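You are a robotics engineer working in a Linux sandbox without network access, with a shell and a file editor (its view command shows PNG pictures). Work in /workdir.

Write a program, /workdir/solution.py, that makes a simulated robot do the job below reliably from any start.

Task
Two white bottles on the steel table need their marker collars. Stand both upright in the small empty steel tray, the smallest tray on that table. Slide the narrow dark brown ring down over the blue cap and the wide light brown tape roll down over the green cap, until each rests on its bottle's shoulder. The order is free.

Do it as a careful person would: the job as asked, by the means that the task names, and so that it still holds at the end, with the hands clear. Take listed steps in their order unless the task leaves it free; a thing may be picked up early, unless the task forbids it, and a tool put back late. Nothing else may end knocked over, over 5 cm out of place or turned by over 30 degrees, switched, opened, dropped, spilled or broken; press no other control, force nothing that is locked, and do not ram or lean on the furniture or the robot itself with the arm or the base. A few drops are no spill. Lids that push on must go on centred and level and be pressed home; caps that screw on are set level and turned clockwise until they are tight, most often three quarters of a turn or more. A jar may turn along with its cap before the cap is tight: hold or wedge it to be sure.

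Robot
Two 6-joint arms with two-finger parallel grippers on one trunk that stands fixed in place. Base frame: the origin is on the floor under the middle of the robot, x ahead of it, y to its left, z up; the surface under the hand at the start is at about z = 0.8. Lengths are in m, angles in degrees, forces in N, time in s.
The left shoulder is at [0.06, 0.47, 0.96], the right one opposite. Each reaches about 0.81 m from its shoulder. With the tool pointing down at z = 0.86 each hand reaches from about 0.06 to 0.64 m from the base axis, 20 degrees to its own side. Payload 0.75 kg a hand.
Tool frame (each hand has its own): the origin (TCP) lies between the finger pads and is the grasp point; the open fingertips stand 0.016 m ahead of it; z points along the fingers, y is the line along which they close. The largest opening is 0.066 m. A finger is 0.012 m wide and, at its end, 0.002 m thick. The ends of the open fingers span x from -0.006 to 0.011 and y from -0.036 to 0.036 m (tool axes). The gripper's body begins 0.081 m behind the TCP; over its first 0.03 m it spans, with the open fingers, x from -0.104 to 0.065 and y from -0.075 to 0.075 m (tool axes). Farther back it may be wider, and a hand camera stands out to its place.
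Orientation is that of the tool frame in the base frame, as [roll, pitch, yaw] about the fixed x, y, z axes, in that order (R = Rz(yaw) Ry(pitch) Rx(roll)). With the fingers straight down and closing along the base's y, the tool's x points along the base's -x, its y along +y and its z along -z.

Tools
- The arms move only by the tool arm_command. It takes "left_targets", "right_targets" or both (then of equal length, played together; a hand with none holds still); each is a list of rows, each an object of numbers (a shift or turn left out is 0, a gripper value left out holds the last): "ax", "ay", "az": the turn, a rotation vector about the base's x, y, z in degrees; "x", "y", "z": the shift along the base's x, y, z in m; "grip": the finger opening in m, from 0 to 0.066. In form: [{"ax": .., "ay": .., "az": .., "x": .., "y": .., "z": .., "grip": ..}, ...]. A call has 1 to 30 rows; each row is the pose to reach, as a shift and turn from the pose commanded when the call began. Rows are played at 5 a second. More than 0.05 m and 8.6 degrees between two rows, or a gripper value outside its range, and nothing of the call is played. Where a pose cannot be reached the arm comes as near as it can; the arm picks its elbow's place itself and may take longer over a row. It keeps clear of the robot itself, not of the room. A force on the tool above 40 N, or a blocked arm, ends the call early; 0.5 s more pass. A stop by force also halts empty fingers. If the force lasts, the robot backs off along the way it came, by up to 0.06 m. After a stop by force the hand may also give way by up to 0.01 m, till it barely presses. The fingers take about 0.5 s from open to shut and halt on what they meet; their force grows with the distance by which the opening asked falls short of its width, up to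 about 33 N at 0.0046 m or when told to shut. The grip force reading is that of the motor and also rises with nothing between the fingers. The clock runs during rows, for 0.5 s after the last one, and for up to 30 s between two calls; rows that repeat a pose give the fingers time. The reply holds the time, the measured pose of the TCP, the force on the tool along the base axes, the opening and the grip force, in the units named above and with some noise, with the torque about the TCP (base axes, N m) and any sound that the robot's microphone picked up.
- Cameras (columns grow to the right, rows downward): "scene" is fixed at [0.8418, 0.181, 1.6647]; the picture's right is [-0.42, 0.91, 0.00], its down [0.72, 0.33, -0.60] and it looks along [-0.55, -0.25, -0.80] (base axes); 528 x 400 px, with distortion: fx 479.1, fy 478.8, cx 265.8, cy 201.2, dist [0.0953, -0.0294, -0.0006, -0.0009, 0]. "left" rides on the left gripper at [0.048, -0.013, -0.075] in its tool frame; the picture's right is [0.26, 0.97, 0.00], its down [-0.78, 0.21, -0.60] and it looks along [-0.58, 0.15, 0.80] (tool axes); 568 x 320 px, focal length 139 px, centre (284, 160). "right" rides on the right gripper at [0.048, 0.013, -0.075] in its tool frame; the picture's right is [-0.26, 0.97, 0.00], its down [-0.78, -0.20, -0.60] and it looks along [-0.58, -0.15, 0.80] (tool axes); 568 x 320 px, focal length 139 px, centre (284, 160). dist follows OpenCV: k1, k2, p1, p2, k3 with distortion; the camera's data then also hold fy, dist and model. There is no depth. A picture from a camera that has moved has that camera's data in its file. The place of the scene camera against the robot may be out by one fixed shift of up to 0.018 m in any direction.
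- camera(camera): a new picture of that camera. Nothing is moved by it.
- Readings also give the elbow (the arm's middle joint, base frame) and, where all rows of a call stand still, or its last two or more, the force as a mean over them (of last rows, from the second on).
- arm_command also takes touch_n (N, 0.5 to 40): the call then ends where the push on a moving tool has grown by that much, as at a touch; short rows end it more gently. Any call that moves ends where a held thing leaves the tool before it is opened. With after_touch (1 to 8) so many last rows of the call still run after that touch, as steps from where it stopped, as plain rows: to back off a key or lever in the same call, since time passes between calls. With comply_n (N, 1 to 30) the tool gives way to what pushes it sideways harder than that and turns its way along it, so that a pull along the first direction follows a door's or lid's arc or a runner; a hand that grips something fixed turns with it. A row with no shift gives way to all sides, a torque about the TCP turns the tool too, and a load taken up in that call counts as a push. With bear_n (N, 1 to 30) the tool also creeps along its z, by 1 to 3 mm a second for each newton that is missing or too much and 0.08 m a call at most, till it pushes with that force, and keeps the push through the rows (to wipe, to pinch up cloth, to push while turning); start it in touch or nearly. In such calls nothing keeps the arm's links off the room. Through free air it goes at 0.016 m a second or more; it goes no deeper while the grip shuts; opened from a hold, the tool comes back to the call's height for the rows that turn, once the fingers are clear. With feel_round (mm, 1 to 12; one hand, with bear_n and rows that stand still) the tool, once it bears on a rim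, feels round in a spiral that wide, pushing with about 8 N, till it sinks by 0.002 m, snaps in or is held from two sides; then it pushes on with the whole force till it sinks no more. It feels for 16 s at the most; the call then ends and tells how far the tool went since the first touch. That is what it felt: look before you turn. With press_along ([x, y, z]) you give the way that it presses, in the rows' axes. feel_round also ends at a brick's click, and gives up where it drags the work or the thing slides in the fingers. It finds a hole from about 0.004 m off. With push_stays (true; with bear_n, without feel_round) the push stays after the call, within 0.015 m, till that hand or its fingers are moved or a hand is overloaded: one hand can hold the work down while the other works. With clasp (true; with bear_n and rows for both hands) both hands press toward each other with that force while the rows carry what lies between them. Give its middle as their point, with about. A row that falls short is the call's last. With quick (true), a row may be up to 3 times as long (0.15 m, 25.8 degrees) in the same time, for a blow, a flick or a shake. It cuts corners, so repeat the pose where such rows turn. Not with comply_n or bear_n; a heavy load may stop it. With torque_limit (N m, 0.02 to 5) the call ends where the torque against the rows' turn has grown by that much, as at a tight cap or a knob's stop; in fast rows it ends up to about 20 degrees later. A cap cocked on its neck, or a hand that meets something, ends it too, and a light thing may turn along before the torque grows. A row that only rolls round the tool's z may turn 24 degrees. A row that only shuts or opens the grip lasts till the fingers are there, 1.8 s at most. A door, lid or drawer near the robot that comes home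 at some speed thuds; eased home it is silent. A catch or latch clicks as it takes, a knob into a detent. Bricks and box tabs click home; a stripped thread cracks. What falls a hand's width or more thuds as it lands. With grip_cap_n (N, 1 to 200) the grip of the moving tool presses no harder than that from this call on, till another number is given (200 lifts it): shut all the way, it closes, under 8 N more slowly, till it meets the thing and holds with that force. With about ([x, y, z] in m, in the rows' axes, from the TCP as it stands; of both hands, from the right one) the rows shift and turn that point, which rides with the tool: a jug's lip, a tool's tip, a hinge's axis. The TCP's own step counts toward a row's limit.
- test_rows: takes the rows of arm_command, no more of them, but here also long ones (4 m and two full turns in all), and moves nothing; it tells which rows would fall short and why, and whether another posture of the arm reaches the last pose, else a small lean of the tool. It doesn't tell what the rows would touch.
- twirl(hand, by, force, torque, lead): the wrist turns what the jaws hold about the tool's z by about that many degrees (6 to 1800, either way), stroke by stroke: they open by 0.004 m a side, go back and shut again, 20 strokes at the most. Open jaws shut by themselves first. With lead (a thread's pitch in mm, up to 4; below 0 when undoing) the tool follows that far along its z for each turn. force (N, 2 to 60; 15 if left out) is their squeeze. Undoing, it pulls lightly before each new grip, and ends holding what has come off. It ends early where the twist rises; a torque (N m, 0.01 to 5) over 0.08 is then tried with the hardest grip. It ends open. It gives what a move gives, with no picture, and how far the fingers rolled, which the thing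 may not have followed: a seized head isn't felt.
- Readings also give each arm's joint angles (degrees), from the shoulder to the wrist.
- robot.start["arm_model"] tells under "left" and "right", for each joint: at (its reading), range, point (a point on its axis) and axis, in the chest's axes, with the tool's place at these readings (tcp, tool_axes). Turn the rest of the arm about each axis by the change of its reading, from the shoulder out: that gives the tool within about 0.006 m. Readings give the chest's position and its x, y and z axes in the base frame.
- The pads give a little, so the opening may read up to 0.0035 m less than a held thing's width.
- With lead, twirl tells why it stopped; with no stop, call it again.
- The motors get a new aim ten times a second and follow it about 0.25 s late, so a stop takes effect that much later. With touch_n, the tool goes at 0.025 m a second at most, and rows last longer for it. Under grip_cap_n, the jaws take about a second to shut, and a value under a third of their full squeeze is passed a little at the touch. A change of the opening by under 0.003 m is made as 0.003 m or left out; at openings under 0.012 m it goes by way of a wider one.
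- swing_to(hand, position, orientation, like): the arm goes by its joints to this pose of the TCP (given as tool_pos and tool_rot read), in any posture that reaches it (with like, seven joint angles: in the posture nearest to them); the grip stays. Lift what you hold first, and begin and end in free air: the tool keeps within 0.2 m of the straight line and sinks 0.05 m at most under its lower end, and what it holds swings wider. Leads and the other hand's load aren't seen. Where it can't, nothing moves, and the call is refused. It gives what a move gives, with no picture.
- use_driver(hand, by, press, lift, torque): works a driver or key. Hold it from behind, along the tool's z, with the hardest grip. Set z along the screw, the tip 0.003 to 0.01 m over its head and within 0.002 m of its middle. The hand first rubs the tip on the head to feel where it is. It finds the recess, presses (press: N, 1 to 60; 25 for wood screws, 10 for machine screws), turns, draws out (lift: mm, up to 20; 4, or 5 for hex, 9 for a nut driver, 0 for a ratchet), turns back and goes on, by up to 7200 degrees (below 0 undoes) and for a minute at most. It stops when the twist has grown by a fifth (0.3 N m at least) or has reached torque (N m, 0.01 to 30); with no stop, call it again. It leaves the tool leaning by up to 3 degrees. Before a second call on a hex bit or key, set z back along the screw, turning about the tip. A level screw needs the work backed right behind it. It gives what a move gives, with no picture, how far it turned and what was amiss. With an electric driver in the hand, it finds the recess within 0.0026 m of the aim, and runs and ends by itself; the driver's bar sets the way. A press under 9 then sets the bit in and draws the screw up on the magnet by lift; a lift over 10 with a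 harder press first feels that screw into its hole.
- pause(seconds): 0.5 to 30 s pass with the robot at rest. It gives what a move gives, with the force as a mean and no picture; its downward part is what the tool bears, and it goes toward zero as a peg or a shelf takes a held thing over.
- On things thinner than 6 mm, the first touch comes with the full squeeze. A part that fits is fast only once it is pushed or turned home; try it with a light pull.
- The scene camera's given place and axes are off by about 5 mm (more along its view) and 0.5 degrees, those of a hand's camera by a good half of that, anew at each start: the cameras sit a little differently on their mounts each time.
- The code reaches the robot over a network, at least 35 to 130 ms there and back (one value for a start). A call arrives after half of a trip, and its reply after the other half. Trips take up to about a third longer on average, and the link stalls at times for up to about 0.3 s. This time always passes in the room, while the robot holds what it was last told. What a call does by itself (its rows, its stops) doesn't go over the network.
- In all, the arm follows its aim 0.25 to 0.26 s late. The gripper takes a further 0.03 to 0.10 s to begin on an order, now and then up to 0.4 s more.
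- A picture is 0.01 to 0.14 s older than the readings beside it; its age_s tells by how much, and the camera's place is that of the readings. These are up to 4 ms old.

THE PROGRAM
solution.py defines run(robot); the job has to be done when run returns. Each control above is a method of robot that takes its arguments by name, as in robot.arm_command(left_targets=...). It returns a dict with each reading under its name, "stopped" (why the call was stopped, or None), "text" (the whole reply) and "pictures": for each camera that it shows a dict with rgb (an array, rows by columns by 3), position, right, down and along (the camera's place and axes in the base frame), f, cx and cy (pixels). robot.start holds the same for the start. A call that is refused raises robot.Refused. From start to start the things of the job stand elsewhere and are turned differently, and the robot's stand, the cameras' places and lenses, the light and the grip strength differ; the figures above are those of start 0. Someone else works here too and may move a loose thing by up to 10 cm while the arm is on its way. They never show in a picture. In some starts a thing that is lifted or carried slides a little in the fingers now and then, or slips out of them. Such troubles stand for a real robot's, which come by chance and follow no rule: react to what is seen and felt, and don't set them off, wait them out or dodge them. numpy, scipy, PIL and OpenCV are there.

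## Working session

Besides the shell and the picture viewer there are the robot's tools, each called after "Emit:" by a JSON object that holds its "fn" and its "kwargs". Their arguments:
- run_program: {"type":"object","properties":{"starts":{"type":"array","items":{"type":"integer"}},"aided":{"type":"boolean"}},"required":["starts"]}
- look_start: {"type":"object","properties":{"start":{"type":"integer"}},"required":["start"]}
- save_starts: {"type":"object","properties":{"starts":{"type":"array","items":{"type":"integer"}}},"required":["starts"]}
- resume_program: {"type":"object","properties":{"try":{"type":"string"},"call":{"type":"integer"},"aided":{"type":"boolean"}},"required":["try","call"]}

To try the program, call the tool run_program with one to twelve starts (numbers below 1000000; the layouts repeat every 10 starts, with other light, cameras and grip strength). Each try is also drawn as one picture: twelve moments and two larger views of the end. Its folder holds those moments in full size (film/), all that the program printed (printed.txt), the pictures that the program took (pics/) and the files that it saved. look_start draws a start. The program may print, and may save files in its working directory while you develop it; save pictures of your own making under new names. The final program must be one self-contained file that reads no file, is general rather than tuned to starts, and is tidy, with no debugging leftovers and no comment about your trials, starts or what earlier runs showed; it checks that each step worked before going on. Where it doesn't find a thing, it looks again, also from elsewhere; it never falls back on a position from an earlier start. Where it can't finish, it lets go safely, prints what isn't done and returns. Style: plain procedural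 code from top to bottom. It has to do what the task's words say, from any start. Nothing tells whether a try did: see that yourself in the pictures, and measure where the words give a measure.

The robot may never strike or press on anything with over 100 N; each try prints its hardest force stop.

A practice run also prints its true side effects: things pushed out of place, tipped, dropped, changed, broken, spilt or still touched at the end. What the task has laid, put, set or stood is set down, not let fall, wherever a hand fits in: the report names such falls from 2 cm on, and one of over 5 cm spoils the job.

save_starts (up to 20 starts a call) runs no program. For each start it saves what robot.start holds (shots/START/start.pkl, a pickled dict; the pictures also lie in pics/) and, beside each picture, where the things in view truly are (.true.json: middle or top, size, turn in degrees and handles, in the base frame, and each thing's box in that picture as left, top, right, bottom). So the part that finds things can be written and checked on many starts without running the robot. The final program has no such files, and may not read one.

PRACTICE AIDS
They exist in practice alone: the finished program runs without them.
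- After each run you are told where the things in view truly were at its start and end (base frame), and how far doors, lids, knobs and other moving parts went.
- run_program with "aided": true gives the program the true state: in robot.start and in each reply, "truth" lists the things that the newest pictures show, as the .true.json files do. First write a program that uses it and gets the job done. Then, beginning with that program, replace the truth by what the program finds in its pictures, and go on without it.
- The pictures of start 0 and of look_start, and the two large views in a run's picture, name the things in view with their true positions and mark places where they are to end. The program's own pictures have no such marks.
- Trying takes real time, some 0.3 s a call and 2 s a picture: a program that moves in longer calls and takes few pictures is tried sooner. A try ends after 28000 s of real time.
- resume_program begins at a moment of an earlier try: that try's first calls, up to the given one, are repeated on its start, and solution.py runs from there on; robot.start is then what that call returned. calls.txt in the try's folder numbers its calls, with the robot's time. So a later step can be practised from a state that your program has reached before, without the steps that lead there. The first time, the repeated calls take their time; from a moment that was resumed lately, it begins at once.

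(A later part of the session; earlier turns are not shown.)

```bash
cd /workdir && sed -n 1,420p solution.py
```

```text
"""Stand two bottles in the small steel tray and slide a marker collar over each cap."""
from contextlib import suppress
from itertools import product

import cv2
import numpy as np
from scipy.spatial.transform import Rotation

UP = np.array([0.0, 0.0, 1.0])
HANDS = ("left", "right")

# Sizes of the things (m) and their weights (N).
TABLE_Z = 0.8
TRAY_HALF = np.array([0.162, 0.122])
TRAY_CORNER = 0.032
TRAY_FLOOR_HALF = np.array([0.143, 0.103])
TRAY_RIM = 0.042
TRAY_FLOOR = 0.004
RING_HEIGHT = 0.048
# A thing's place is the middle of its top face; "radius" and "depth" describe its coloured part.
THINGS = dict(
    blue=dict(title="bottle with the blue cap", colour="blue", radius=0.019, bore=0.0, depth=0.019,
              height=0.19, body=0.04, shoulder=0.067, weight=5.0),
    green=dict(title="bottle with the green cap", colour="green", radius=0.019, bore=0.0, depth=0.0185,
               height=0.17, body=0.042, shoulder=0.063, weight=5.0),
    wide=dict(title="wide tape roll", colour="brown", radius=0.062, bore=0.034, depth=RING_HEIGHT,
              height=RING_HEIGHT, body=0.062, weight=2.0),
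    narrow=dict(title="narrow ring", colour="brown", radius=0.041, bore=0.036, depth=RING_HEIGHT,
                height=RING_HEIGHT, body=0.041, weight=0.3))
# Mix of red, green and blue that falls when going outward over an edge of each colour.
CONTRAST = dict(blue=(-1, 0, 1), green=(-0.6, 1, -0.4), brown=(1, 0, -1), black=(-0.3, -0.4, -0.3))

# A finger in tool axes, with y counted outward from its pad: its two straight edges with their
# outward sides, and the corners of its wedge and of its knuckle.
FINGER_EDGES = [((0.0076, 0.0049, 0.014), (0.0153, 0.0197, -0.022), (1, 1, 0)),
                ((-0.003, 0.0008, 0.014), (-0.0257, 0.0069, -0.05), (-1, -1, 0))]
FINGER_PARTS = [
    [(0.007, 0.0, 0.021), (0.007, 0.003, 0.021), (-0.002, 0.0, 0.021), (0.016, 0.003, -0.022),
     (0.016, 0.021, -0.022), (-0.028, 0.006, -0.055), (0.02, 0.006, -0.055)],
    [(0.016, 0.02, -0.022), (0.019, 0.036, -0.029), (0.021, 0.05, -0.04), (0.021, 0.052, -0.055),
     (0.021, 0.006, -0.055), (-0.028, 0.006, -0.055), (-0.02, 0.008, -0.09), (-0.01, 0.07, -0.08)]]

# The arms.
SHOULDERS = dict(left=np.array([0.06, 0.47, 0.96]), right=np.array([0.06, -0.47, 0.96]))
UPPER_ARM, FOREARM, HAND_LENGTH = 0.306, 0.3, 0.2
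OPEN = 0.066
# Limits on the grip (N): none, and one under which a bottle swivels between the pads.
FULL_GRIP, SWIVEL_GRIP = 200, 9
PARKED = np.array([0.19, 0.0, 0.17])
TRAVEL_Z = 1.075
BASE_FRONT, BASE_TOP = 0.19, 0.85
# The hand's camera and points on the gripper's rail, motor and wrist, in tool axes.
CAMERA_PLACE = np.array([0.048, 0.0, -0.075])
GRIPPER_BODY = np.array(
    [(x, y, z) for x in (-0.035, 0.015, 0.065) for y in np.linspace(-0.085, 0.085, 5) for z in (-0.081, -0.125)]
    + [(x, y, z) for x in (-0.12, -0.075) for y in (-0.03, 0.03) for z in (-0.081, -0.14)]
    + [(x, y, z) for x in (-0.04, 0.04) for y in (-0.04, 0.04) for z in (-0.17, -0.22)])

# Where each camera's six errors and each thing's place lie in the estimate that is kept of them all.
SLOTS = dict(left=slice(0, 6), right=slice(6, 12), scene=slice(12, 18), blue=slice(18, 21),
             green=slice(21, 24), narrow=slice(24, 27), wide=slice(27, 30), tray=slice(30, 33))
JOINT_ERRORS = np.radians([1.2, 0.7, 0.9, 1.6, 2.7, 2.2])
SCENE_ERRORS = np.array([0.008, 0.008, 0.008, 0.012, 0.012, 0.012])

COLLARS = dict(narrow="blue", wide="green")
# How far a seated ring's top lies above its cap's top.
SEATS = dict(narrow=-0.003, wide=0.004)
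# Places on the table that a hand looks down on when something is missing.
LOOKOUTS = [np.array([x, y, TABLE_Z]) for y in (0.1, -0.1, 0.4, -0.4) for x in (0.52, 0.3)]
LOOKOUT_Z = 1.11
# Stops on the way to a grasp: height over it, length of a row, radius of the search and allowed miss.
HOVER = 0.08
APPROACH = ((HOVER, 0.03, 0.05, 0.025), (0.035, 0.015, 0.025, 0.007), (0.0, 0.012, 0.015, 0.004))
MAX_FAILURES = 8
MAX_ROUNDS = 30
MAX_STRAIN = 30


# ---------------------------------------------------------------- geometry

def unit(v):
    return v / np.maximum(np.linalg.norm(v, axis=-1, keepdims=True), 1e-9)


def turn(rotvec_degrees):
    return Rotation.from_rotvec(rotvec_degrees, degrees=True).as_matrix()


def ramp(value, low, high):
    return np.clip((value - low) / (high - low), 0.0, 1.0)


def angle_between(a, b):
    return np.degrees(np.arccos(np.clip(unit(a) @ unit(b), -1.0, 1.0)))


def turn_onto(a, b, part=1.0):
    """The shortest turn from one direction onto another, or a part of that turn."""
    return turn(part * angle_between(a, b) * unit(np.cross(a, b)))


def flat(v):
    return v * [1.0, 1.0, 0.0]


def at_height(point, z):
    return np.array([point[0], point[1], z])


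def cylinder(top, axis, radius, height):
    """Points round both ends of a cylinder."""
    rim = top + radius * turn_onto(UP, axis) @ turn(np.arange(0, 360, 15)[:, None] * UP) @ [1.0, 0.0, 0.0]
    return np.vstack([rim, rim - height * axis])


# ---------------------------------------------------------------- pictures

def make_view(picture):
    """A picture's camera data with its white-balanced colours and a 0..1 map of each colour."""
    rgb = cv2.GaussianBlur(np.asarray(picture["rgb"], np.float32), (0, 0), 0.7)
    high, low = rgb.max(axis=2), rgb.min(axis=2)
    grey = (low > 60) & (high < 245) & (high - low < 0.3 * high) & (rgb[..., 0] < 1.18 * rgb[..., 2])
    if grey.sum() > 500:
        cast = np.median(rgb[grey] / rgb[grey].mean(axis=1, keepdims=True), axis=0)
        rgb = rgb / cast * np.float32([0.98, 0.99, 1.03])
    r, g, b = rgb[..., 0], rgb[..., 1], rgb[..., 2]
    light = rgb.mean(axis=2)
    tint = (rgb.max(axis=2) - rgb.min(axis=2)) / (light + 15)
    return dict(
        position=np.array(picture["position"], float),
        axes=unit(np.array([picture["right"], picture["down"], picture["along"]], float)),
        focal=np.array([picture["f"], picture.get("fy", picture["f"])]),
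        centre=np.array([picture["cx"], picture["cy"]]) - 0.5,
        dist=picture.get("dist"), rgb=rgb, light=light, clear=np.ones_like(light),
        blue=ramp((b - r) / (b + r + 12), 0.17, 0.3) * ramp((b - g) / (b + g + 12), 0.03, 0.1),
        green=ramp((g - np.maximum(r, b)) / (g + 12), 0.08, 0.2),
        brown=ramp((r - b) / (r + b + 12), 0.1, 0.28) * ramp((r - g) / (r + g + 12), 0.03, 0.08),
        warm=ramp((r - b) / (r + b + 12), -0.02, 0.1),
        black=ramp(light, 75, 45) * ramp(tint, 0.45, 0.25))


def project(view, points):
    """Pixels of points; those behind or far beside the camera land outside the picture."""
    local = (points - view["position"]) @ view["axes"].T
    xy = np.clip(local[..., :2] / np.maximum(local[..., 2:], 1e-4), -8, 8)
    if view["dist"] is not None:
        k1, k2, p1, p2, k3 = view["dist"]
        x, y = xy[..., 0], xy[..., 1]
        rr = np.minimum(x * x + y * y, 1.5)
        gain = 1 + rr * (k1 + rr * (k2 + rr * k3))
        xy = np.stack([x * gain + 2 * p1 * x * y + p2 * (rr + 2 * x * x),
                       y * gain + 2 * p2 * x * y + p1 * (rr + 2 * y * y)], axis=-1)
    return xy * view["focal"] + view["centre"]


def sample(image, pixels):
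    """Image values at a table of pixels; zero outside the picture."""
    pixels = np.asarray(pixels, np.float32)
    parts = [cv2.remap(image, pixels[i:i + 30000], None, cv2.INTER_LINEAR) for i in range(0, len(pixels), 30000)]
    return np.concatenate(parts)


def outline(view, name, tops, axes, grow=0.0, count=24):
    """For each of several poses of a thing, points round the silhouette of its coloured part."""
    thing, axes = THINGS[name], axes[..., None, :]
    sight = tops[:, None] - view["position"]
    side = unit(np.cross(sight + 1e-6, axes))
    angles = (np.arange(count) + 0.5)[:, None] * 2 * np.pi / count
    away, aside = np.cos(angles) * np.cross(axes, side), np.sin(angles) * side
    behind = np.sum(away * sight, axis=-1, keepdims=True) + thing["radius"] > 0
    camera_depth = np.sum(sight * axes, axis=-1, keepdims=True)
    on_top = behind == (camera_depth < 0)
    side_on = (camera_depth > 0) & (camera_depth < thing["depth"])
    radial = aside + np.where(side_on & (np.cos(angles) > 0), -away, away)
    rise = np.where(on_top, grow / 2, -thing["depth"] - grow / 2)
    return tops[:, None] + (thing["radius"] + grow) * radial + rise * axes, radial, on_top


def match(view, name, tops, axes=UP):
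    """How well (up to 1) the colours fit a thing in each of these poses."""
    thing = THINGS[name]
    colour = view[thing["colour"]]
    pixel = np.median(np.linalg.norm(tops - view["position"], axis=1)) / view["focal"][0]
    margin = 0.002 + 1.3 * pixel
    inner, radial, _ = outline(view, name, tops, axes, -min(margin, 0.004))
    outer = outline(view, name, tops, axes, margin + 0.003)[0]
    face = tops[:, None] + (thing["radius"] + thing["bore"]) / 2 * radial
    inner, outer = project(view, np.hstack([inner, face])), project(view, outer)
    seen_in = sample(view["clear"], inner)
    seen_out = sample(view["clear"], outer)
    size = 2 * min(int(0.003 / pixel + 0.4), 4) + 1
    filled = sample(cv2.dilate(colour, np.ones((size, size), np.uint8)), inner)
    filled = (filled * seen_in).sum(axis=1) / (seen_in.sum(axis=1) + 1)
    spilt = (sample(colour, outer) * seen_out).sum(axis=1) / (seen_out.sum(axis=1) + 0.1)
    return (filled - spilt) * ramp(seen_in.mean(axis=1), 0.15, 0.7)


def search(view, name, top_z, near=None, within=0.0):
    """The best place of an upright thing with its top at this height, and its match."""
    xs, ys = np.meshgrid(np.arange(0.16, 0.85, 0.005), np.arange(-0.8, 0.8, 0.005))
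    tops = np.stack([xs.ravel(), ys.ravel(), np.full(xs.size, top_z)], axis=1)
    if near is not None:
        tops = tops[np.linalg.norm(tops[:, :2] - near[:2], axis=1) < within]
    thing = THINGS[name]
    probes = (thing["radius"] + thing["bore"]) / 2 * np.array([[1, 0, 0], [0, 1, 0], [-1, 0, 0], [0, -1, 0]])
    if len(tops):
        tops = tops[sample(view[thing["colour"]], project(view, tops[:, None] + probes)).sum(axis=1) > 0.8]
    if not len(tops):
        return None, 0.0
    scores = match(view, name, tops)
    return tops[scores.argmax()], scores.max()


def flanks(view, tops, axes, radius, depths, rises=0.0):
    """For each of several poses of a cylinder, the edges along both its flanks or, by these angles, up a dome."""
    sides = np.repeat([1.0, -1.0], len(depths))[:, None]
    depths, rises = (np.tile(values, 2)[:, None] for values in np.broadcast_arrays(depths, np.radians(rises)))
    axes = axes[:, None]
    middles = tops[:, None] - depths * axes
    across = np.cross(middles - view["position"] + 1e-6, axes)
    sine = radius - np.sin(rises) * np.sum((view["position"] - middles) * axes, axis=2, keepdims=True)
    sine = np.clip(sine / np.linalg.norm(np.cos(rises) * across, axis=2, keepdims=True), -1.0, 1.0)
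    radial = sine * np.cross(unit(across), axes) + np.sqrt(1 - sine ** 2) * sides * unit(across)
    outward = np.cos(rises) * radial + np.sin(rises) * axes
    points = middles + radius * outward
    return points, unit(np.cross(points - view["position"], outward)), outward


def thing_edges(view, name, tops, axes, plain=False, count=64):
    """Points on a thing's visible edges, with their directions and outward sides; plain edges part no colours."""
    thing, front = THINGS[name], slice(count // 3, 2 * count // 3)
    points, radial, on_top = outline(view, name, tops, axes, count=count)
    round_it = np.cross(axes[:, None], radial)
    edges = [(points, round_it, radial + np.where(on_top, 1.0, -1.0) * axes[:, None]),
             flanks(view, tops, axes, thing["radius"], np.linspace(0.15, 0.85, 6) * thing["depth"])]
    if thing["bore"]:
        edges.append((tops[:, None] + thing["bore"] * radial, round_it, -radial))
    elif plain:
        body, shoulder, height = (thing[size] for size in ("body", "shoulder", "height"))
        edges.append(flanks(view, tops, axes, body, np.full(8, shoulder), np.linspace(6, 40, 8)))
        edges.append(flanks(view, tops, axes, body, np.linspace(shoulder, height - 0.012, 16)))
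    if plain:
        rim = (tops[:, None] + thing["radius"] * radial, round_it, radial - axes[:, None])
        edges.append([part[:, front] for part in rim])
    return [np.hstack(part) for part in zip(*edges)]


def body_edges(view, name, tops, axes):
    """For each of several poses of a bottle, points along its flanks, shoulder and foot, with their directions."""
    radius, shoulder, height = (THINGS[name][size] for size in ("body", "shoulder", "height"))
    edges = [flanks(view, tops, axes, radius, np.linspace(shoulder, height - 0.012, 10))[:2]]
    axes = axes[:, None]
    dome, foot = tops[:, None] - shoulder * axes, tops[:, None] - (height - 0.002) * axes
    side = unit(np.cross(dome - view["position"] + 1e-6, axes))
    near = np.cross(side, axes) * np.sign(np.sum((view["position"] - foot) * axes, axis=2, keepdims=True))
    for middle, bulge, angles in ((dome, unit(np.cross(side, dome - view["position"])), np.r_[8:50:8, 132:175:8]),
                                  (foot, near, np.r_[15:170:15])):
        cos, sin = np.cos(np.radians(angles))[:, None], np.sin(np.radians(angles))[:, None]
        edges.append((middle + radius * (cos * side + sin * bulge), cos * bulge - sin * side))
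    return [np.hstack(part) for part in zip(*edges)]


def edge_map(view, blur):
    """The strength of the picture's edges, by the cosine and sine of twice their direction."""
    gy, gx = np.gradient(np.log(view["rgb"] + 30), axis=(0, 1))
    energy = np.sum(gx * gx + gy * gy, axis=2, keepdims=True)
    lines = np.dstack([np.sum(gy * gy - gx * gx, axis=2), np.sum(-2 * gx * gy, axis=2)]) / (energy + 0.001)
    return cv2.GaussianBlur(lines * view["clear"][..., None], (0, 0), blur) * (0.5 + blur / 3)


def edge_match(view, lines, name, tops, axes):
    """How well the edges fit a thing in each of these poses: up to 1, and as much again for a bottle's body."""
    parts = [thing_edges(view, name, tops, axes, name in COLLARS, 32)[:2]]
    if name not in COLLARS:
        parts.append(body_edges(view, name, tops, axes))
    score = 0.0
    for points, along in parts:
        pixels = project(view, points)
        dx, dy = unit(project(view, points + 1e-4 * along) - pixels).transpose(2, 0, 1)
        cos2, sin2 = sample(lines, pixels).transpose(2, 0, 1)
        score += np.mean(cos2 * (dx * dx - dy * dy) + sin2 * 2 * dx * dy, axis=1)
    return score


def settle(view, name, tops, axes, step):
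    """Shift each of these poses of a thing sideways to where it fits the view best: the tops and their match."""
    around = np.array([(x, y, 0.0) for x in (0, -1, 1) for y in (0, -1, 1)])[:, None]
    for scale, blur in ((1.0, 3.0), (0.45, 2.0), (0.2, 1.3)):
        lines, tried = edge_map(view, blur), tops + scale * step * around
        scores = np.array([match(view, name, shifted, axes) + edge_match(view, lines, name, shifted, axes)
                           for shifted in tried])
        tops = tried[scores.argmax(axis=0), np.arange(len(tops))]
    return tops, scores.max(axis=0)


def find_edges(view, colour, edges, reach, plain=False):
    """Pixel normals of model edges, the distances to the real edges along them, and the trust in each."""
    points, along, outward = edges
    pixels = project(view, points)
    normals = unit((project(view, points + 1e-4 * along) - pixels)[:, ::-1] * [1, -1])
    normals *= np.sign(np.sum(normals * (project(view, points + 1e-4 * outward) - pixels), axis=1))[:, None]
    steps = np.arange(-reach - 3, reach + 3.1, 0.5)
    lines = pixels[:, None] + steps[:, None] * normals[:, None]
    rgb, inside, clear = (sample(view[key], lines) for key in ("rgb", colour, "clear"))
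    level = rgb @ np.float32(CONTRAST[colour])
    before, after = slice(0, -8), slice(8, None)
    slope = np.linalg.norm(rgb[:, 5:-3] - rgb[:, 3:-5], axis=2)
    drop = (level[:, before] - level[:, after]) / (np.abs(level[:, before]) + 10)
    gate = ramp(inside[:, before], 0.15, 0.6) * ramp(drop, 0.1, 0.4)
    if colour in COLLARS.values():
        gate *= 1 - 0.8 * sample(view[colour], lines[:, after] + normals[:, None])
    gate = np.maximum(gate, 0.7 * plain) * (clear[:, before] * clear[:, after] > 0.99)
    steps = steps[4:-4]
    peak = (slope >= np.roll(slope, 1, axis=1)) & (slope > np.roll(slope, -1, axis=1)) & (np.abs(steps) <= reach)
    merit = peak * gate * slope / (slope + 10)
    best = np.clip((merit * (1 - 0.4 * (steps / reach) ** 2)).argmax(axis=1), 1, len(steps) - 2)
    rows = np.arange(len(points))
    left, mid, right = (slope[rows, best + k] for k in (-1, 0, 1))
    offsets = steps[best] + np.clip(0.25 * (right - left) / np.maximum(2 * mid - left - right, 1e-3), -0.5, 0.5)
    return normals, offsets, ramp(merit[rows, best], 0.12, 0.45), clear[:, clear.shape[1] // 2] > 0.99


def fit_edges(view, colour, edges_at, place, axis, play, tilt_play, reaches, plain=False):
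    """Shift and tilt a model onto the picture's edges: its place, axis and share of edges found."""
    start, tilted = place, np.zeros(3)
    prior = np.diag(1 / np.r_[np.broadcast_to(play, 3), np.full(3, np.radians(tilt_play))] ** 2)
    for reach in reaches:
        edges = edges_at(place, axis)
        normals, offsets, trust, visible = find_edges(view, colour, edges, reach, plain)
        points = edges[0]
        motions = [np.tile(e, (len(points), 1)) for e in np.eye(3)] + [np.cross(e, points - place) for e in np.eye(3)]
        pixels = project(view, points)
        slopes = np.stack([np.sum(normals * (project(view, points + 1e-5 * m) - pixels), axis=1) / 1e-5
                           for m in motions], axis=1)
        step = np.zeros(6)
        for spread in np.linspace(reach, max(0.5, reach / 5), 5):
            weights = trust / (1 + ((offsets - slopes @ step) / spread) ** 2) ** 2 / max(1.0, reach / 3) ** 2
            step = np.linalg.solve((slopes.T * weights) @ slopes + prior,
                                   (slopes.T * weights) @ offsets - prior @ np.r_[place - start, tilted])
        place, tilted, axis = place + step[:3], tilted + step[3:], turn(np.degrees(step[3:])) @ axis
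    agreeing = (trust > 0.3) & (np.abs(offsets - slopes @ step) < 1.2)
    return place, axis, agreeing.sum() / max(visible.sum(), 0.5 * len(points))


def fit_thing(view, name, top, axis=UP, play=0.02, tilt_play=0.5, reaches=(8, 6, 4, 3, 2), plain=False):
    return fit_edges(view, THINGS[name]["colour"],
                     lambda p, a: [part[0] for part in thing_edges(view, name, p[None], a[None], plain)],
                     top, axis, play, tilt_play, reaches, plain)


def fit_held(view, name, top, axis):
    """Fit a thing that may have slid between the fingers, all in tool axes: top, axis and share of edges found."""
    view = dict(view, brown=view["warm"])
    fits = []
    for x, tilt, z in ((0, 0, 0), (5, 0, 0), (-5, 0, 0), (0, 0, 6), (0, 0, -6), (0, 10, 0), (0, -10, 0)):
        rough = fit_thing(view, name, top + [x / 1000, 0, z / 1000], turn([0, tilt, 0]) @ axis,
                          [0.008, 0.002, 0.008], 8, (24, 20, 16, 12, 10, 8, 6, 4, 3))
        fits.append(fit_thing(view, name, rough[0], rough[1], [0.002, 0.001, 0.002], 2, (6, 4, 3, 2), True))
    return max(fits, key=lambda fit: fit[2] - 10 * np.linalg.norm(fit[0] - top) - angle_between(fit[1], axis) / 200)


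def finger_edges(tcp, frame, opening):
    edges = []
    for mirror in np.array([[1, -1, 1], [1, 1, 1]]):
        for tip, root, outward in FINGER_EDGES:
            line = tcp + ((np.linspace(tip, root, 16) + [0, opening / 2, 0]) * mirror) @ frame.T
            edges.append(np.broadcast_arrays(line, unit(line[1] - line[0]), frame @ (mirror * outward)))
    return [np.vstack(part) for part in zip(*edges)]


def hide(view, points, margin=2):
    """Mark what lies behind the hull of these points as not seen."""
    hull = cv2.convexHull(np.round(project(view, points)).astype(np.int32))
    cv2.fillConvexPoly(view["clear"], hull, 0.0)
    cv2.polylines(view["clear"], [hull], True, 0.0, 2 * margin)


def hide_fingers(view, tcp, frame, opening):
    for mirror in np.array([[1, -1, 1], [1, 1, 1]]):
        for part in FINGER_PARTS:
            hide(view, tcp + ((np.array(part) + [0, opening / 2, 0]) * mirror) @ frame.T)


def tray_rim(yaw):
    """Points round the tray's rim, from its middle, and the direction of the rim's normal at each."""
    points, normals = [], []
    for k in range(4):
        out, along = TRAY_HALF[k % 2], TRAY_HALF[1 - k % 2] - TRAY_CORNER
        bend = np.radians(np.arange(5, 90, 10))
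        side = [(out, t) for t in np.arange(-along, along, 0.008)]
        corner = np.column_stack([out - TRAY_CORNER * (1 - np.cos(bend)), along + TRAY_CORNER * np.sin(bend)])
        points.append(np.vstack([side, corner]) @ turn([0, 0, yaw + 90 * k])[:2, :2].T)
        normals.append(np.r_[np.zeros(len(side)), bend] + np.radians(yaw + 90 * k))
    return np.vstack(points), np.concatenate(normals)


def search_tray(view, middle, span, yaws):
    """The best fit of the small tray's rim to the picture's fine lines: middle, yaw and match."""
    cell, border = 0.003, 70
    half = np.ceil(np.array(span) / cell).astype(int) + border
    cells = np.dstack(np.meshgrid(np.arange(0, 2 * half[0] + 1, 0.5), np.arange(0, 2 * half[1] + 1, 0.5)))
    plane = np.dstack([middle + (cells - half) * cell, np.full(cells.shape[:2], TABLE_Z + TRAY_RIM)])
    pixels = project(view, plane)
    shade = np.log(sample(view["light"], pixels) + 30)
    shade = cv2.GaussianBlur(shade, (0, 0), 0.7) - cv2.GaussianBlur(shade, (0, 0), 2.5)
    plain = view["clear"] * (1 - np.maximum.reduce([view["brown"], view["blue"], view["green"]]))
    seen = cv2.erode(sample(plain, pixels), np.ones((9, 9), np.uint8))
    gy, gx = np.gradient(shade)
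    cos2, sin2, energy = (cv2.GaussianBlur(m, (0, 0), 2) for m in (gx * gx - gy * gy, 2 * gx * gy, gx * gx + gy * gy))
    if seen.max() < 0.5:
        return None, 0.0, 0.0
    grain = 3 * np.median(energy[seen > 0.5]) + 4e-6
    scale = seen / (0.7 * energy + 0.4 * cv2.GaussianBlur(energy, (0, 0), 6) + grain)
    cos2, sin2 = (cos2 * scale)[::2, ::2].copy(), (sin2 * scale)[::2, ::2].copy()
    best = (None, 0.0, 0.0)
    for yaw in yaws:
        points, normals = tray_rim(yaw)
        columns, rows = (np.round(points / cell).astype(int) + border).T
        score = 0
        for lines, expected in ((cos2, np.cos(2 * normals)), (sin2, np.sin(2 * normals))):
```

```bash
cd /workdir && sed -n 420,830p solution.py
```

```text
        for lines, expected in ((cos2, np.cos(2 * normals)), (sin2, np.sin(2 * normals))):
            pattern = np.zeros((2 * border + 1, 2 * border + 1), np.float32)
            np.add.at(pattern, (rows, columns), expected / len(points))
            score = score + cv2.matchTemplate(lines, pattern, cv2.TM_CCORR)
        j, i = np.unravel_index(score.argmax(), score.shape)
        if score[j, i] > best[2]:
            best = (plane[2 * (j + border), 2 * (i + border), :2], float(yaw), float(score[j, i]))
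    return best


# ---------------------------------------------------------------- arms

def tool_frame(heading, lean):
    """Tool axes with level jaws and the fingers leaning from straight down toward a heading."""
    return Rotation.from_euler("ZY", [heading, 180 - lean], degrees=True).as_matrix()


def posture(hand, tcp, frame):
    """Angles of waist, shoulder, elbow and wrist, and the twist (axis, shift) of each of the six joints."""
    shoulder, wrist = SHOULDERS[hand], tcp - HAND_LENGTH * frame[:, 2]
    reach = wrist - shoulder
    out = unit(flat(reach))
    bend = np.arccos(np.clip((reach @ reach - UPPER_ARM ** 2 - FOREARM ** 2) / (2 * UPPER_ARM * FOREARM), -1, 1))
    rise = np.arctan2(reach[2], reach @ out) + np.arctan2(FOREARM * np.sin(bend), UPPER_ARM + FOREARM * np.cos(bend))
    elbow = shoulder + UPPER_ARM * (np.cos(rise) * out + np.sin(rise) * UP)
    forearm, across = unit(wrist - elbow), np.array([-out[1], out[0], 0.0])
    axes = np.array([UP, across, across, unit(np.cross(forearm, frame[:, 2])), forearm, frame[:, 2]])
    pivots = np.array([shoulder, shoulder, elbow, wrist, wrist, wrist])
    angles = np.r_[np.degrees([np.arctan2(out[1], out[0]), -rise, bend]), angle_between(forearm, frame[:, 2])]
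    return angles, np.hstack([axes, np.cross(pivots, axes)])


def shift_at(twist, point):
    return np.cross(twist[..., :3], point) + twist[..., 3:]


def twisted(twist, point, frame):
    return point + shift_at(twist, point), Rotation.from_rotvec(twist[:3]).as_matrix() @ frame


def read_pose(state, hand):
    reading = state["reading"]
    return (np.array(reading[hand + "_tool_pos"]),
            Rotation.from_euler("xyz", reading[hand + "_tool_rot"], degrees=True).as_matrix())


def true_pose(state, hand):
    """The tool's pose, corrected for what has been learnt of the joints' errors."""
    pose = read_pose(state, hand)
    return twisted(state["mean"][SLOTS[hand]] @ posture(hand, *pose)[1], *pose)


def opening(state, hand):
    return state["reading"][hand + "_grip_width"]


def lead(twists, tcp, play, load):
    """Shift and turn by which a command has to lead the tool, against joint friction and a load."""
    shifts = shift_at(twists[:4], tcp)
    levers = -shifts[:, 2]
    sag = np.array([0.0, 0.39, 0.27, 0.8]) * load * levers
    friction = np.array([0.15, 0.3 + 1.45 * levers[1], 0.47, 0.22]) + 0.3 * np.abs(sag)
    angles = play * friction - sag - np.array([0.0, 2.1 * levers[1], 0.0, 0.0])
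    return np.r_[np.radians(angles) @ shifts, angles @ twists[:4, :3]]


def path_rows(state, hand, goal, step):
    """Rows along the straight way to a true pose, each with the side of its play that each joint is on."""
    arm = state[hand]
    tcp, frame = read_pose(state, hand)
    aim = goal
    for _ in range(2):
        aim = twisted(-state["mean"][SLOTS[hand]] @ posture(hand, *aim)[1], *goal)
    way = np.r_[aim[0] - tcp, Rotation.from_matrix(aim[1] @ frame.T).as_rotvec(degrees=True)]
    count = int(max(1, np.linalg.norm(way[:3]) / step, np.linalg.norm(way[3:]) / 6)) + 1
    passed, twists = posture(hand, tcp, frame)
    play, first_lead = arm["play"], lead(twists, tcp, arm["play"], arm["load"])
    arm["load"] = THINGS[arm["holds"]]["weight"] if arm["holds"] else 0.0
    rows, last = [], np.zeros(6)
    for part in np.linspace(0, 1, count + 1)[1:, None] * way:
        angles, twists = posture(hand, tcp + part[:3], turn(part[3:]) @ frame)
        play = np.where(np.abs(angles - passed) > 0.1, np.sign(angles - passed), play)
        passed = np.where(np.sign(angles - passed) == play, angles, passed)
        row = part + lead(twists, tcp + part[:3], play, arm["load"]) - first_lead
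        pieces = int(max(np.linalg.norm((row - last)[:3]) / 0.045, np.linalg.norm((row - last)[3:]) / 8)) + 1
        rows += [(piece, play) for piece in np.linspace(last, row, pieces + 1)[1:]]
        last = row
    return rows


def wall(name):
    """The width that the fingers take hold of: a ring's wall or a whole cap."""
    thing = THINGS[name]
    return thing["radius"] - thing["bore"] if thing["bore"] else 2 * thing["radius"]


def grips(state, hand, name):
    return 0.35 * wall(name) < opening(state, hand) < wall(name) + 0.01


def move(state, hand, tcp, frame, step=0.03, grip=None):
    """Move the tool straight to a true pose; where it is stopped or falls short, go on more slowly."""
    arm, setbacks = state[hand], 0
    while setbacks < 3:
        rows = path_rows(state, hand, (tcp, frame), step)
        targets = [dict(zip(("x", "y", "z", "ax", "ay", "az"), row.tolist())) for row, _ in rows[:30]]
        if grip is not None:
            targets[0]["grip"] = grip
        still_to_go = np.linalg.norm(tcp - true_pose(state, hand)[0]) * (1 - len(targets) / len(rows))
        state["reading"] = state["robot"].arm_command(**{hand + "_targets": targets})
        stopped = state["reading"]["stopped"]
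        arm["play"] = np.array([0.0, 1.0, 1.0, 1.0]) if stopped else rows[len(targets) - 1][1]
        if arm["holds"] and not grips(state, hand, arm["holds"]):
            set_grip(state, hand, min(opening(state, hand) + 0.02, OPEN))
            arm["holds"] = None
            raise RuntimeError("it slipped out of the fingers")
        if stopped or np.linalg.norm(tcp - true_pose(state, hand)[0]) > still_to_go + 0.04:
            setbacks, step = setbacks + 1, max(min(step, 0.016) / 2, 0.004)
        elif len(rows) <= 30:
            return
    raise RuntimeError("the arm was stopped")


def set_grip(state, hand, width, force=FULL_GRIP):
    state["reading"] = state["robot"].arm_command(grip_cap_n=force, **{hand + "_targets": [{"grip": width}]})


def way_out(frame):
    """The way from a grasp, for each metre of height, along which the hand's camera keeps it in view."""
    lean = np.clip(angle_between(frame[:, 2], -UP) - 8, 0, 52)
    return UP - np.tan(np.radians(lean)) * unit(flat(frame[:, 2]))


def park(state, hand):
    """Rise above the bottles and draw the hand back to its own side."""
    tcp, frame = true_pose(state, hand)
    if tcp[2] < TRAVEL_Z - 0.015:
        tcp = tcp + min(TRAVEL_Z - tcp[2], 0.05) * way_out(frame)
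        move(state, hand, tcp, frame, 0.02)
    if tcp[2] < TRAVEL_Z - 0.015:
        move(state, hand, at_height(tcp, TRAVEL_Z), frame)
    move(state, hand, SHOULDERS[hand] + PARKED, tool_frame(0, 0), 0.04, OPEN)


# ---------------------------------------------------------------- keeping track of things

def place_of(state, name):
    return state["mean"][SLOTS[name]].copy()


def upright(state, name):
    return state["axes"][name][2] == 1.0


def set_place(state, name, top, doubt, axis=UP):
    slot = SLOTS[name]
    state["mean"][slot] = top
    state["cov"][slot, :] = state["cov"][:, slot] = 0.0
    state["cov"][slot, slot] = np.diag(np.square([doubt, doubt, 0.0015]))
    state["axes"][name] = axis


def learn(state, view, name, top, height):
    """Kalman update of a thing's place and of the camera's errors; a thing far off its place has been moved."""
    camera, mean, cov = SLOTS[view["camera"]], state["mean"], state["cov"]
    slopes = np.zeros((3, len(mean)))
    slopes[:, camera], slopes[:, SLOTS[name]] = -shift_at(view["twists"], top).T, np.eye(3)
    top = top - slopes[:, camera] @ (mean[camera] - view["errors"])
    sight = top - view["position"]
    distance = np.linalg.norm(sight)
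    across = 0.004 if name == "tray" else 0.002 if view["camera"] == "scene" else 0.0005 + 0.008 * distance
    along = 0.3 if view["camera"] == "scene" or name == "tray" else 0.01 + 0.1 * distance
    noise = across ** 2 * np.eye(3) + along ** 2 * np.outer(sight, sight)
    cov[SLOTS[name], SLOTS[name]] += np.diag(np.square([0.001, 0.001, 0.0]))
    miss = top - place_of(state, name)
    surprise = miss @ np.linalg.solve(slopes @ cov @ slopes.T + noise, miss)
    if name not in state["axes"] or surprise > 20:
        set_place(state, name, np.r_[top[:2], height], 0.1)
    gain = cov @ slopes.T @ np.linalg.inv(slopes @ cov @ slopes.T + noise)
    mean += gain @ (top - place_of(state, name))
    cov -= gain @ slopes @ cov


def look(state, camera):
    """A new picture, with the camera's place corrected and the robot's own parts marked as hiding."""
    view = make_view(state["robot"].camera(camera=camera)["pictures"][camera])
    slot = SLOTS[camera]
    if camera == "scene":
        twists = np.block([[np.eye(3), np.cross(view["position"], np.eye(3))], [np.zeros((3, 3)), np.eye(3)]])
    else:
        tcp, frame = read_pose(state, camera)
        width = opening(state, camera)
        if state[camera]["mount"] is None:
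            seen = fit_edges(view, "black", lambda place, _: finger_edges(place, frame, width),
                             tcp, UP, 0.005, 0.001, (14, 10, 7, 5, 3, 2))[0]
            state[camera]["mount"] = frame.T @ (tcp - seen)
        view["position"] += frame @ state[camera]["mount"]
        hide_fingers(view, tcp, frame, width)
        twists = posture(camera, tcp, frame)[1]
        state["cov"][slot, slot] += np.diag((0.08 * JOINT_ERRORS) ** 2)
    view.update(camera=camera, twists=twists, errors=state["mean"][slot].copy())
    view["position"], axes = twisted(view["errors"] @ twists, view["position"], view["axes"].T)
    view["axes"] = axes.T
    return view


def tray_coordinates(state, points):
    return (points - place_of(state, "tray")) @ turn([0, 0, state["tray_yaw"]])


def in_tray(state, point, margin=0.0):
    return "tray" in state["axes"] and np.all(np.abs(tray_coordinates(state, point)[:2]) < TRAY_FLOOR_HALF - margin)


def standing_height(state, name, point):
    return TABLE_Z + THINGS[name]["height"] + TRAY_FLOOR * in_tray(state, point)


def on_a_bottle(name, top):
    return name in COLLARS and top[2] > TABLE_Z + 3 * RING_HEIGHT


def seat_of(state, ring):
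    return place_of(state, COLLARS[ring]) + SEATS[ring] * UP


def propped_up(state, name):
    """Whether a thing, as last seen, is a ring up on its bottle, which then stands, though its cap may be hidden."""
    top = place_of(state, name)
    return on_a_bottle(name, top) and np.linalg.norm(flat(top - seat_of(state, name))) < 0.05


def seated(state, ring):
    """Whether a ring, as last seen, lies level round its bottle's neck and down on the shoulder."""
    miss, tilt = place_of(state, ring) - seat_of(state, ring), angle_between(state["axes"][ring], UP)
    return propped_up(state, ring) and np.linalg.norm(flat(miss)) < 0.025 and miss[2] < 0.012 and tilt < 14


def hide_thing(state, view, name):
    thing = THINGS[name]
    hide(view, cylinder(place_of(state, name), state["axes"][name], thing["radius"], thing["depth"]), 1)


def spot(state, view, name, within=None):
    """Look for an upright thing in a view, near its known place or anywhere, and take in its place."""
    near = place_of(state, name) if within else None
    height = near[2] if within else TABLE_Z + THINGS[name]["height"]
    top, score = search(view, name, height, near, within)
    if score < 0.3:
        return False
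    if view["camera"] == "scene":
        top, axis, share = fit_thing(view, name, top, UP, [0.02, 0.02, 1e-4], 1.5, (3, 2, 2))
    else:
        top, axis, share = fit_thing(view, name, top, UP, 0.03, 3)
    off_height = abs(top[2] - height) - 0.08 * np.linalg.norm(top - view["position"])
    if share < 0.35 or score + share < 0.9 or off_height > 0.012 or angle_between(axis, UP) > 14:
        return False
    learn(state, view, name, top, height if on_a_bottle(name, top) else standing_height(state, name, top))
    hide_thing(state, view, name)
    return True


def follow(state, view, name, within):
    """Measure a tilted thing anew, near its known pose."""
    tops = place_of(state, name) + np.linspace(-0.4, 0.4, 5)[:, None] * within * UP
    tops, scores = settle(view, name, tops, np.tile(state["axes"][name], (len(tops), 1)), within / 2.5)
    top, axis, share = fit_thing(view, name, tops[scores.argmax()], state["axes"][name], 0.01, 1)
    if share < 0.35:
        return False
    top, axis, _ = fit_thing(view, name, top, axis, 0.002, 2, (6, 4, 3, 2), True)
    set_place(state, name, top, 0.02, axis)
    return True


def spot_tray(state, view):
    """Look for the tray where it was and, in case it has been moved or isn't known yet, all over the table."""
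    middle, yaw, score = search_tray(view, np.array([0.55, 0.0]), (0.27, 0.45), range(0, 180, 3))
    found = score > 0.5
    if "tray" in state["axes"]:
        unmoved = search_tray(view, place_of(state, "tray")[:2], (0.015, 0.015), state["tray_yaw"] + np.arange(-2, 3))
        if unmoved[2] > (score - 0.12 if found else 0.25):
            (middle, yaw, score), found = unmoved, True
    if found:
        learn(state, view, "tray", at_height(middle, TABLE_Z + TRAY_RIM), TABLE_Z + TRAY_RIM)
        state["tray_yaw"] = yaw
    return found


def look_down_on(state, place):
    """A view of a place from above, by the nearer hand, which is then parked again."""
    hand = min(HANDS, key=lambda hand: np.linalg.norm(place - SHOULDERS[hand]))
    reach = flat(place - SHOULDERS[hand])
    radius = np.clip(np.linalg.norm(reach) - 0.05, 0.24, 0.45)
    lean = np.clip(np.degrees(np.arctan2(np.linalg.norm(reach) - radius, LOOKOUT_Z - place[2])), 0, 40)
    frame = tool_frame(np.degrees(np.arctan2(reach[1], reach[0])), lean)
    move(state, hand, at_height(SHOULDERS[hand] + radius * unit(reach), LOOKOUT_Z), frame, 0.04)
    view = look(state, hand)
    park(state, hand)
    return view


def resting_poses(name):
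    """The axes with which a thing can stand, lean or lie, and for each the height of its coloured part's middle."""
    thing = THINGS[name]
    if name in COLLARS:
        tilts, headings, lifts = np.arange(0, 91, 15), np.arange(0, 360, 15), np.arange(0, 0.17, 0.02)
    else:
        tilts, headings, lifts = np.arange(0, 121, 7.5), np.arange(0, 360, 5), 0.0
    tilts, headings, lifts = (grid.ravel() for grid in np.meshgrid(np.radians(tilts), np.radians(headings), lifts))
    axes = np.column_stack([np.sin(tilts) * np.cos(headings), np.sin(tilts) * np.sin(headings), np.cos(tilts)])
    heights = thing["body"] * np.sin(tilts) + (thing["height"] - thing["depth"] / 2) * np.cos(tilts)
    return axes, TABLE_Z + TRAY_FLOOR / 2 + np.maximum(heights, 0.02) + lifts


def find_pose(views, name, near=None, within=0.0):
    """The resting pose of a thing that fits all views best, as placed by the first: its top, axis and match."""
    thing, (axes, heights) = THINGS[name], resting_poses(name)
    first, total = None, 0.18 * (axes[:, 2] == 1.0)
    levels = np.linspace(heights.min(), heights.max(), 4) + thing["depth"] / 2
    for view in views:
        top, score = max((search(view, name, z, near, within) for z in levels), key=lambda hit: hit[1])
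        if score < 0.15:
            break
        sight = top - thing["depth"] / 2 * UP - view["position"]
        middles = view["position"] + np.outer((heights - view["position"][2]) / sight[2], sight)
        tops, scores = settle(view, name, middles + thing["depth"] / 2 * axes, axes, thing["radius"] / 4)
        first = tops if first is None else first
        total += np.maximum(scores - np.sum((tops - first) ** 2, axis=1) / 0.07 ** 2, 0.0)
    if first is None:
        return None, None, 0.0
    return first[total.argmax()], axes[total.argmax()], total.max()


def inspect(state, name, found):
    """Find a missing or fallen thing in whatever pose, by a hand's camera together with the scene camera."""
    others = found & set(COLLARS) if name in COLLARS else ()
    scene = look(state, "scene")
    for other in others:
        hide_thing(state, scene, other)
    rough, _, score = find_pose([scene], name)
    likely = [rough] * int(score > 0.6) + [place_of(state, name)] * (name in state["axes"])
    for place, within in [(place, 0.14) for place in likely] + [(place, 0.3) for place in LOOKOUTS]:
        views = [look_down_on(state, place), look(state, "scene")]
        for view in views:
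            for other in others:
                hide_thing(state, view, other)
        top, axis, score = find_pose(views, name, place, within)
        if score < 0.8:
            continue
        top, axis, share = fit_thing(views[0], name, top, axis, 0.006, 3 if name in COLLARS else 1, (4, 3, 2))
        if score + share > 1.8 and (in_tray(state, top) or not on_a_bottle(name, top)):
            set_place(state, name, top, 0.05, axis)
            if angle_between(axis, UP) < 10:
                height = seat_of(state, name)[2] if propped_up(state, name) else standing_height(state, name, top)
                set_place(state, name, at_height(top, height) if abs(top[2] - height) < 0.028 else top, 0.05)
                for view in views:
                    spot(state, view, name, 0.04)
            return True
    return False


def survey(state):
    """With the hands parked, find all things and strike out what no longer holds; the names of those found."""
    view, found, done = look(state, "scene"), set(), state["done"]
    unclear = state["doubted"] | {bottle for ring, bottle in COLLARS.items() if propped_up(state, ring)}
    for name in sorted(THINGS, key=lambda name: np.linalg.norm(place_of(state, name) - view["position"])):
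        known = name in state["axes"]
        if name in unclear or known and not upright(state, name):
            continue
        if spot(state, view, name, 0.03 if known else None):
            found.add(name)
    if spot_tray(state, view) or any(spot_tray(state, look_down_on(state, place)) for place in LOOKOUTS[::2]):
        found.add("tray")
    for name in ("wide", "narrow", "blue", "green"):
        if name not in found and state["failures"][name] < MAX_FAILURES:
            if inspect(state, name, found):
                found.add(name)
            else:
                state["failures"][name] += 3
        if name in found & set(COLLARS) and propped_up(state, name):
            found.add(COLLARS[name])
    state["doubted"] -= found
    for ring, bottle in COLLARS.items():
        if not (bottle in found and upright(state, bottle) and in_tray(state, place_of(state, bottle), 0.03)):
            done.discard(bottle)
        if bottle in done and ring in found and seated(state, ring):
            state["axes"][ring] = UP
            done.add(ring)
        else:
            done.discard(ring)
    return found


# ---------------------------------------------------------------- planning

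def grasp_offset(grasp, frame, axis):
    """From the TCP to the top of a thing held by its cap or, on one side, by its wall."""
    thing = THINGS[grasp["name"]]
    return 0.005 * frame[:, 2] + grasp["side"] * (thing["radius"] + thing["bore"]) / 2 * frame[:, 1] + 0.01 * axis


def approach_opening(name, top):
    return min(wall(name) + (0.014 if on_a_bottle(name, top) else 0.034), OPEN)


def carry_height(name):
    """The height of a carried thing's top: a bottle just clears the tray's rim, a ring the bottles."""
    below = TRAY_FLOOR + THINGS["blue"]["height"] if name in COLLARS else TRAY_RIM
    return TABLE_Z + below + 0.02 + THINGS[name]["height"]
```

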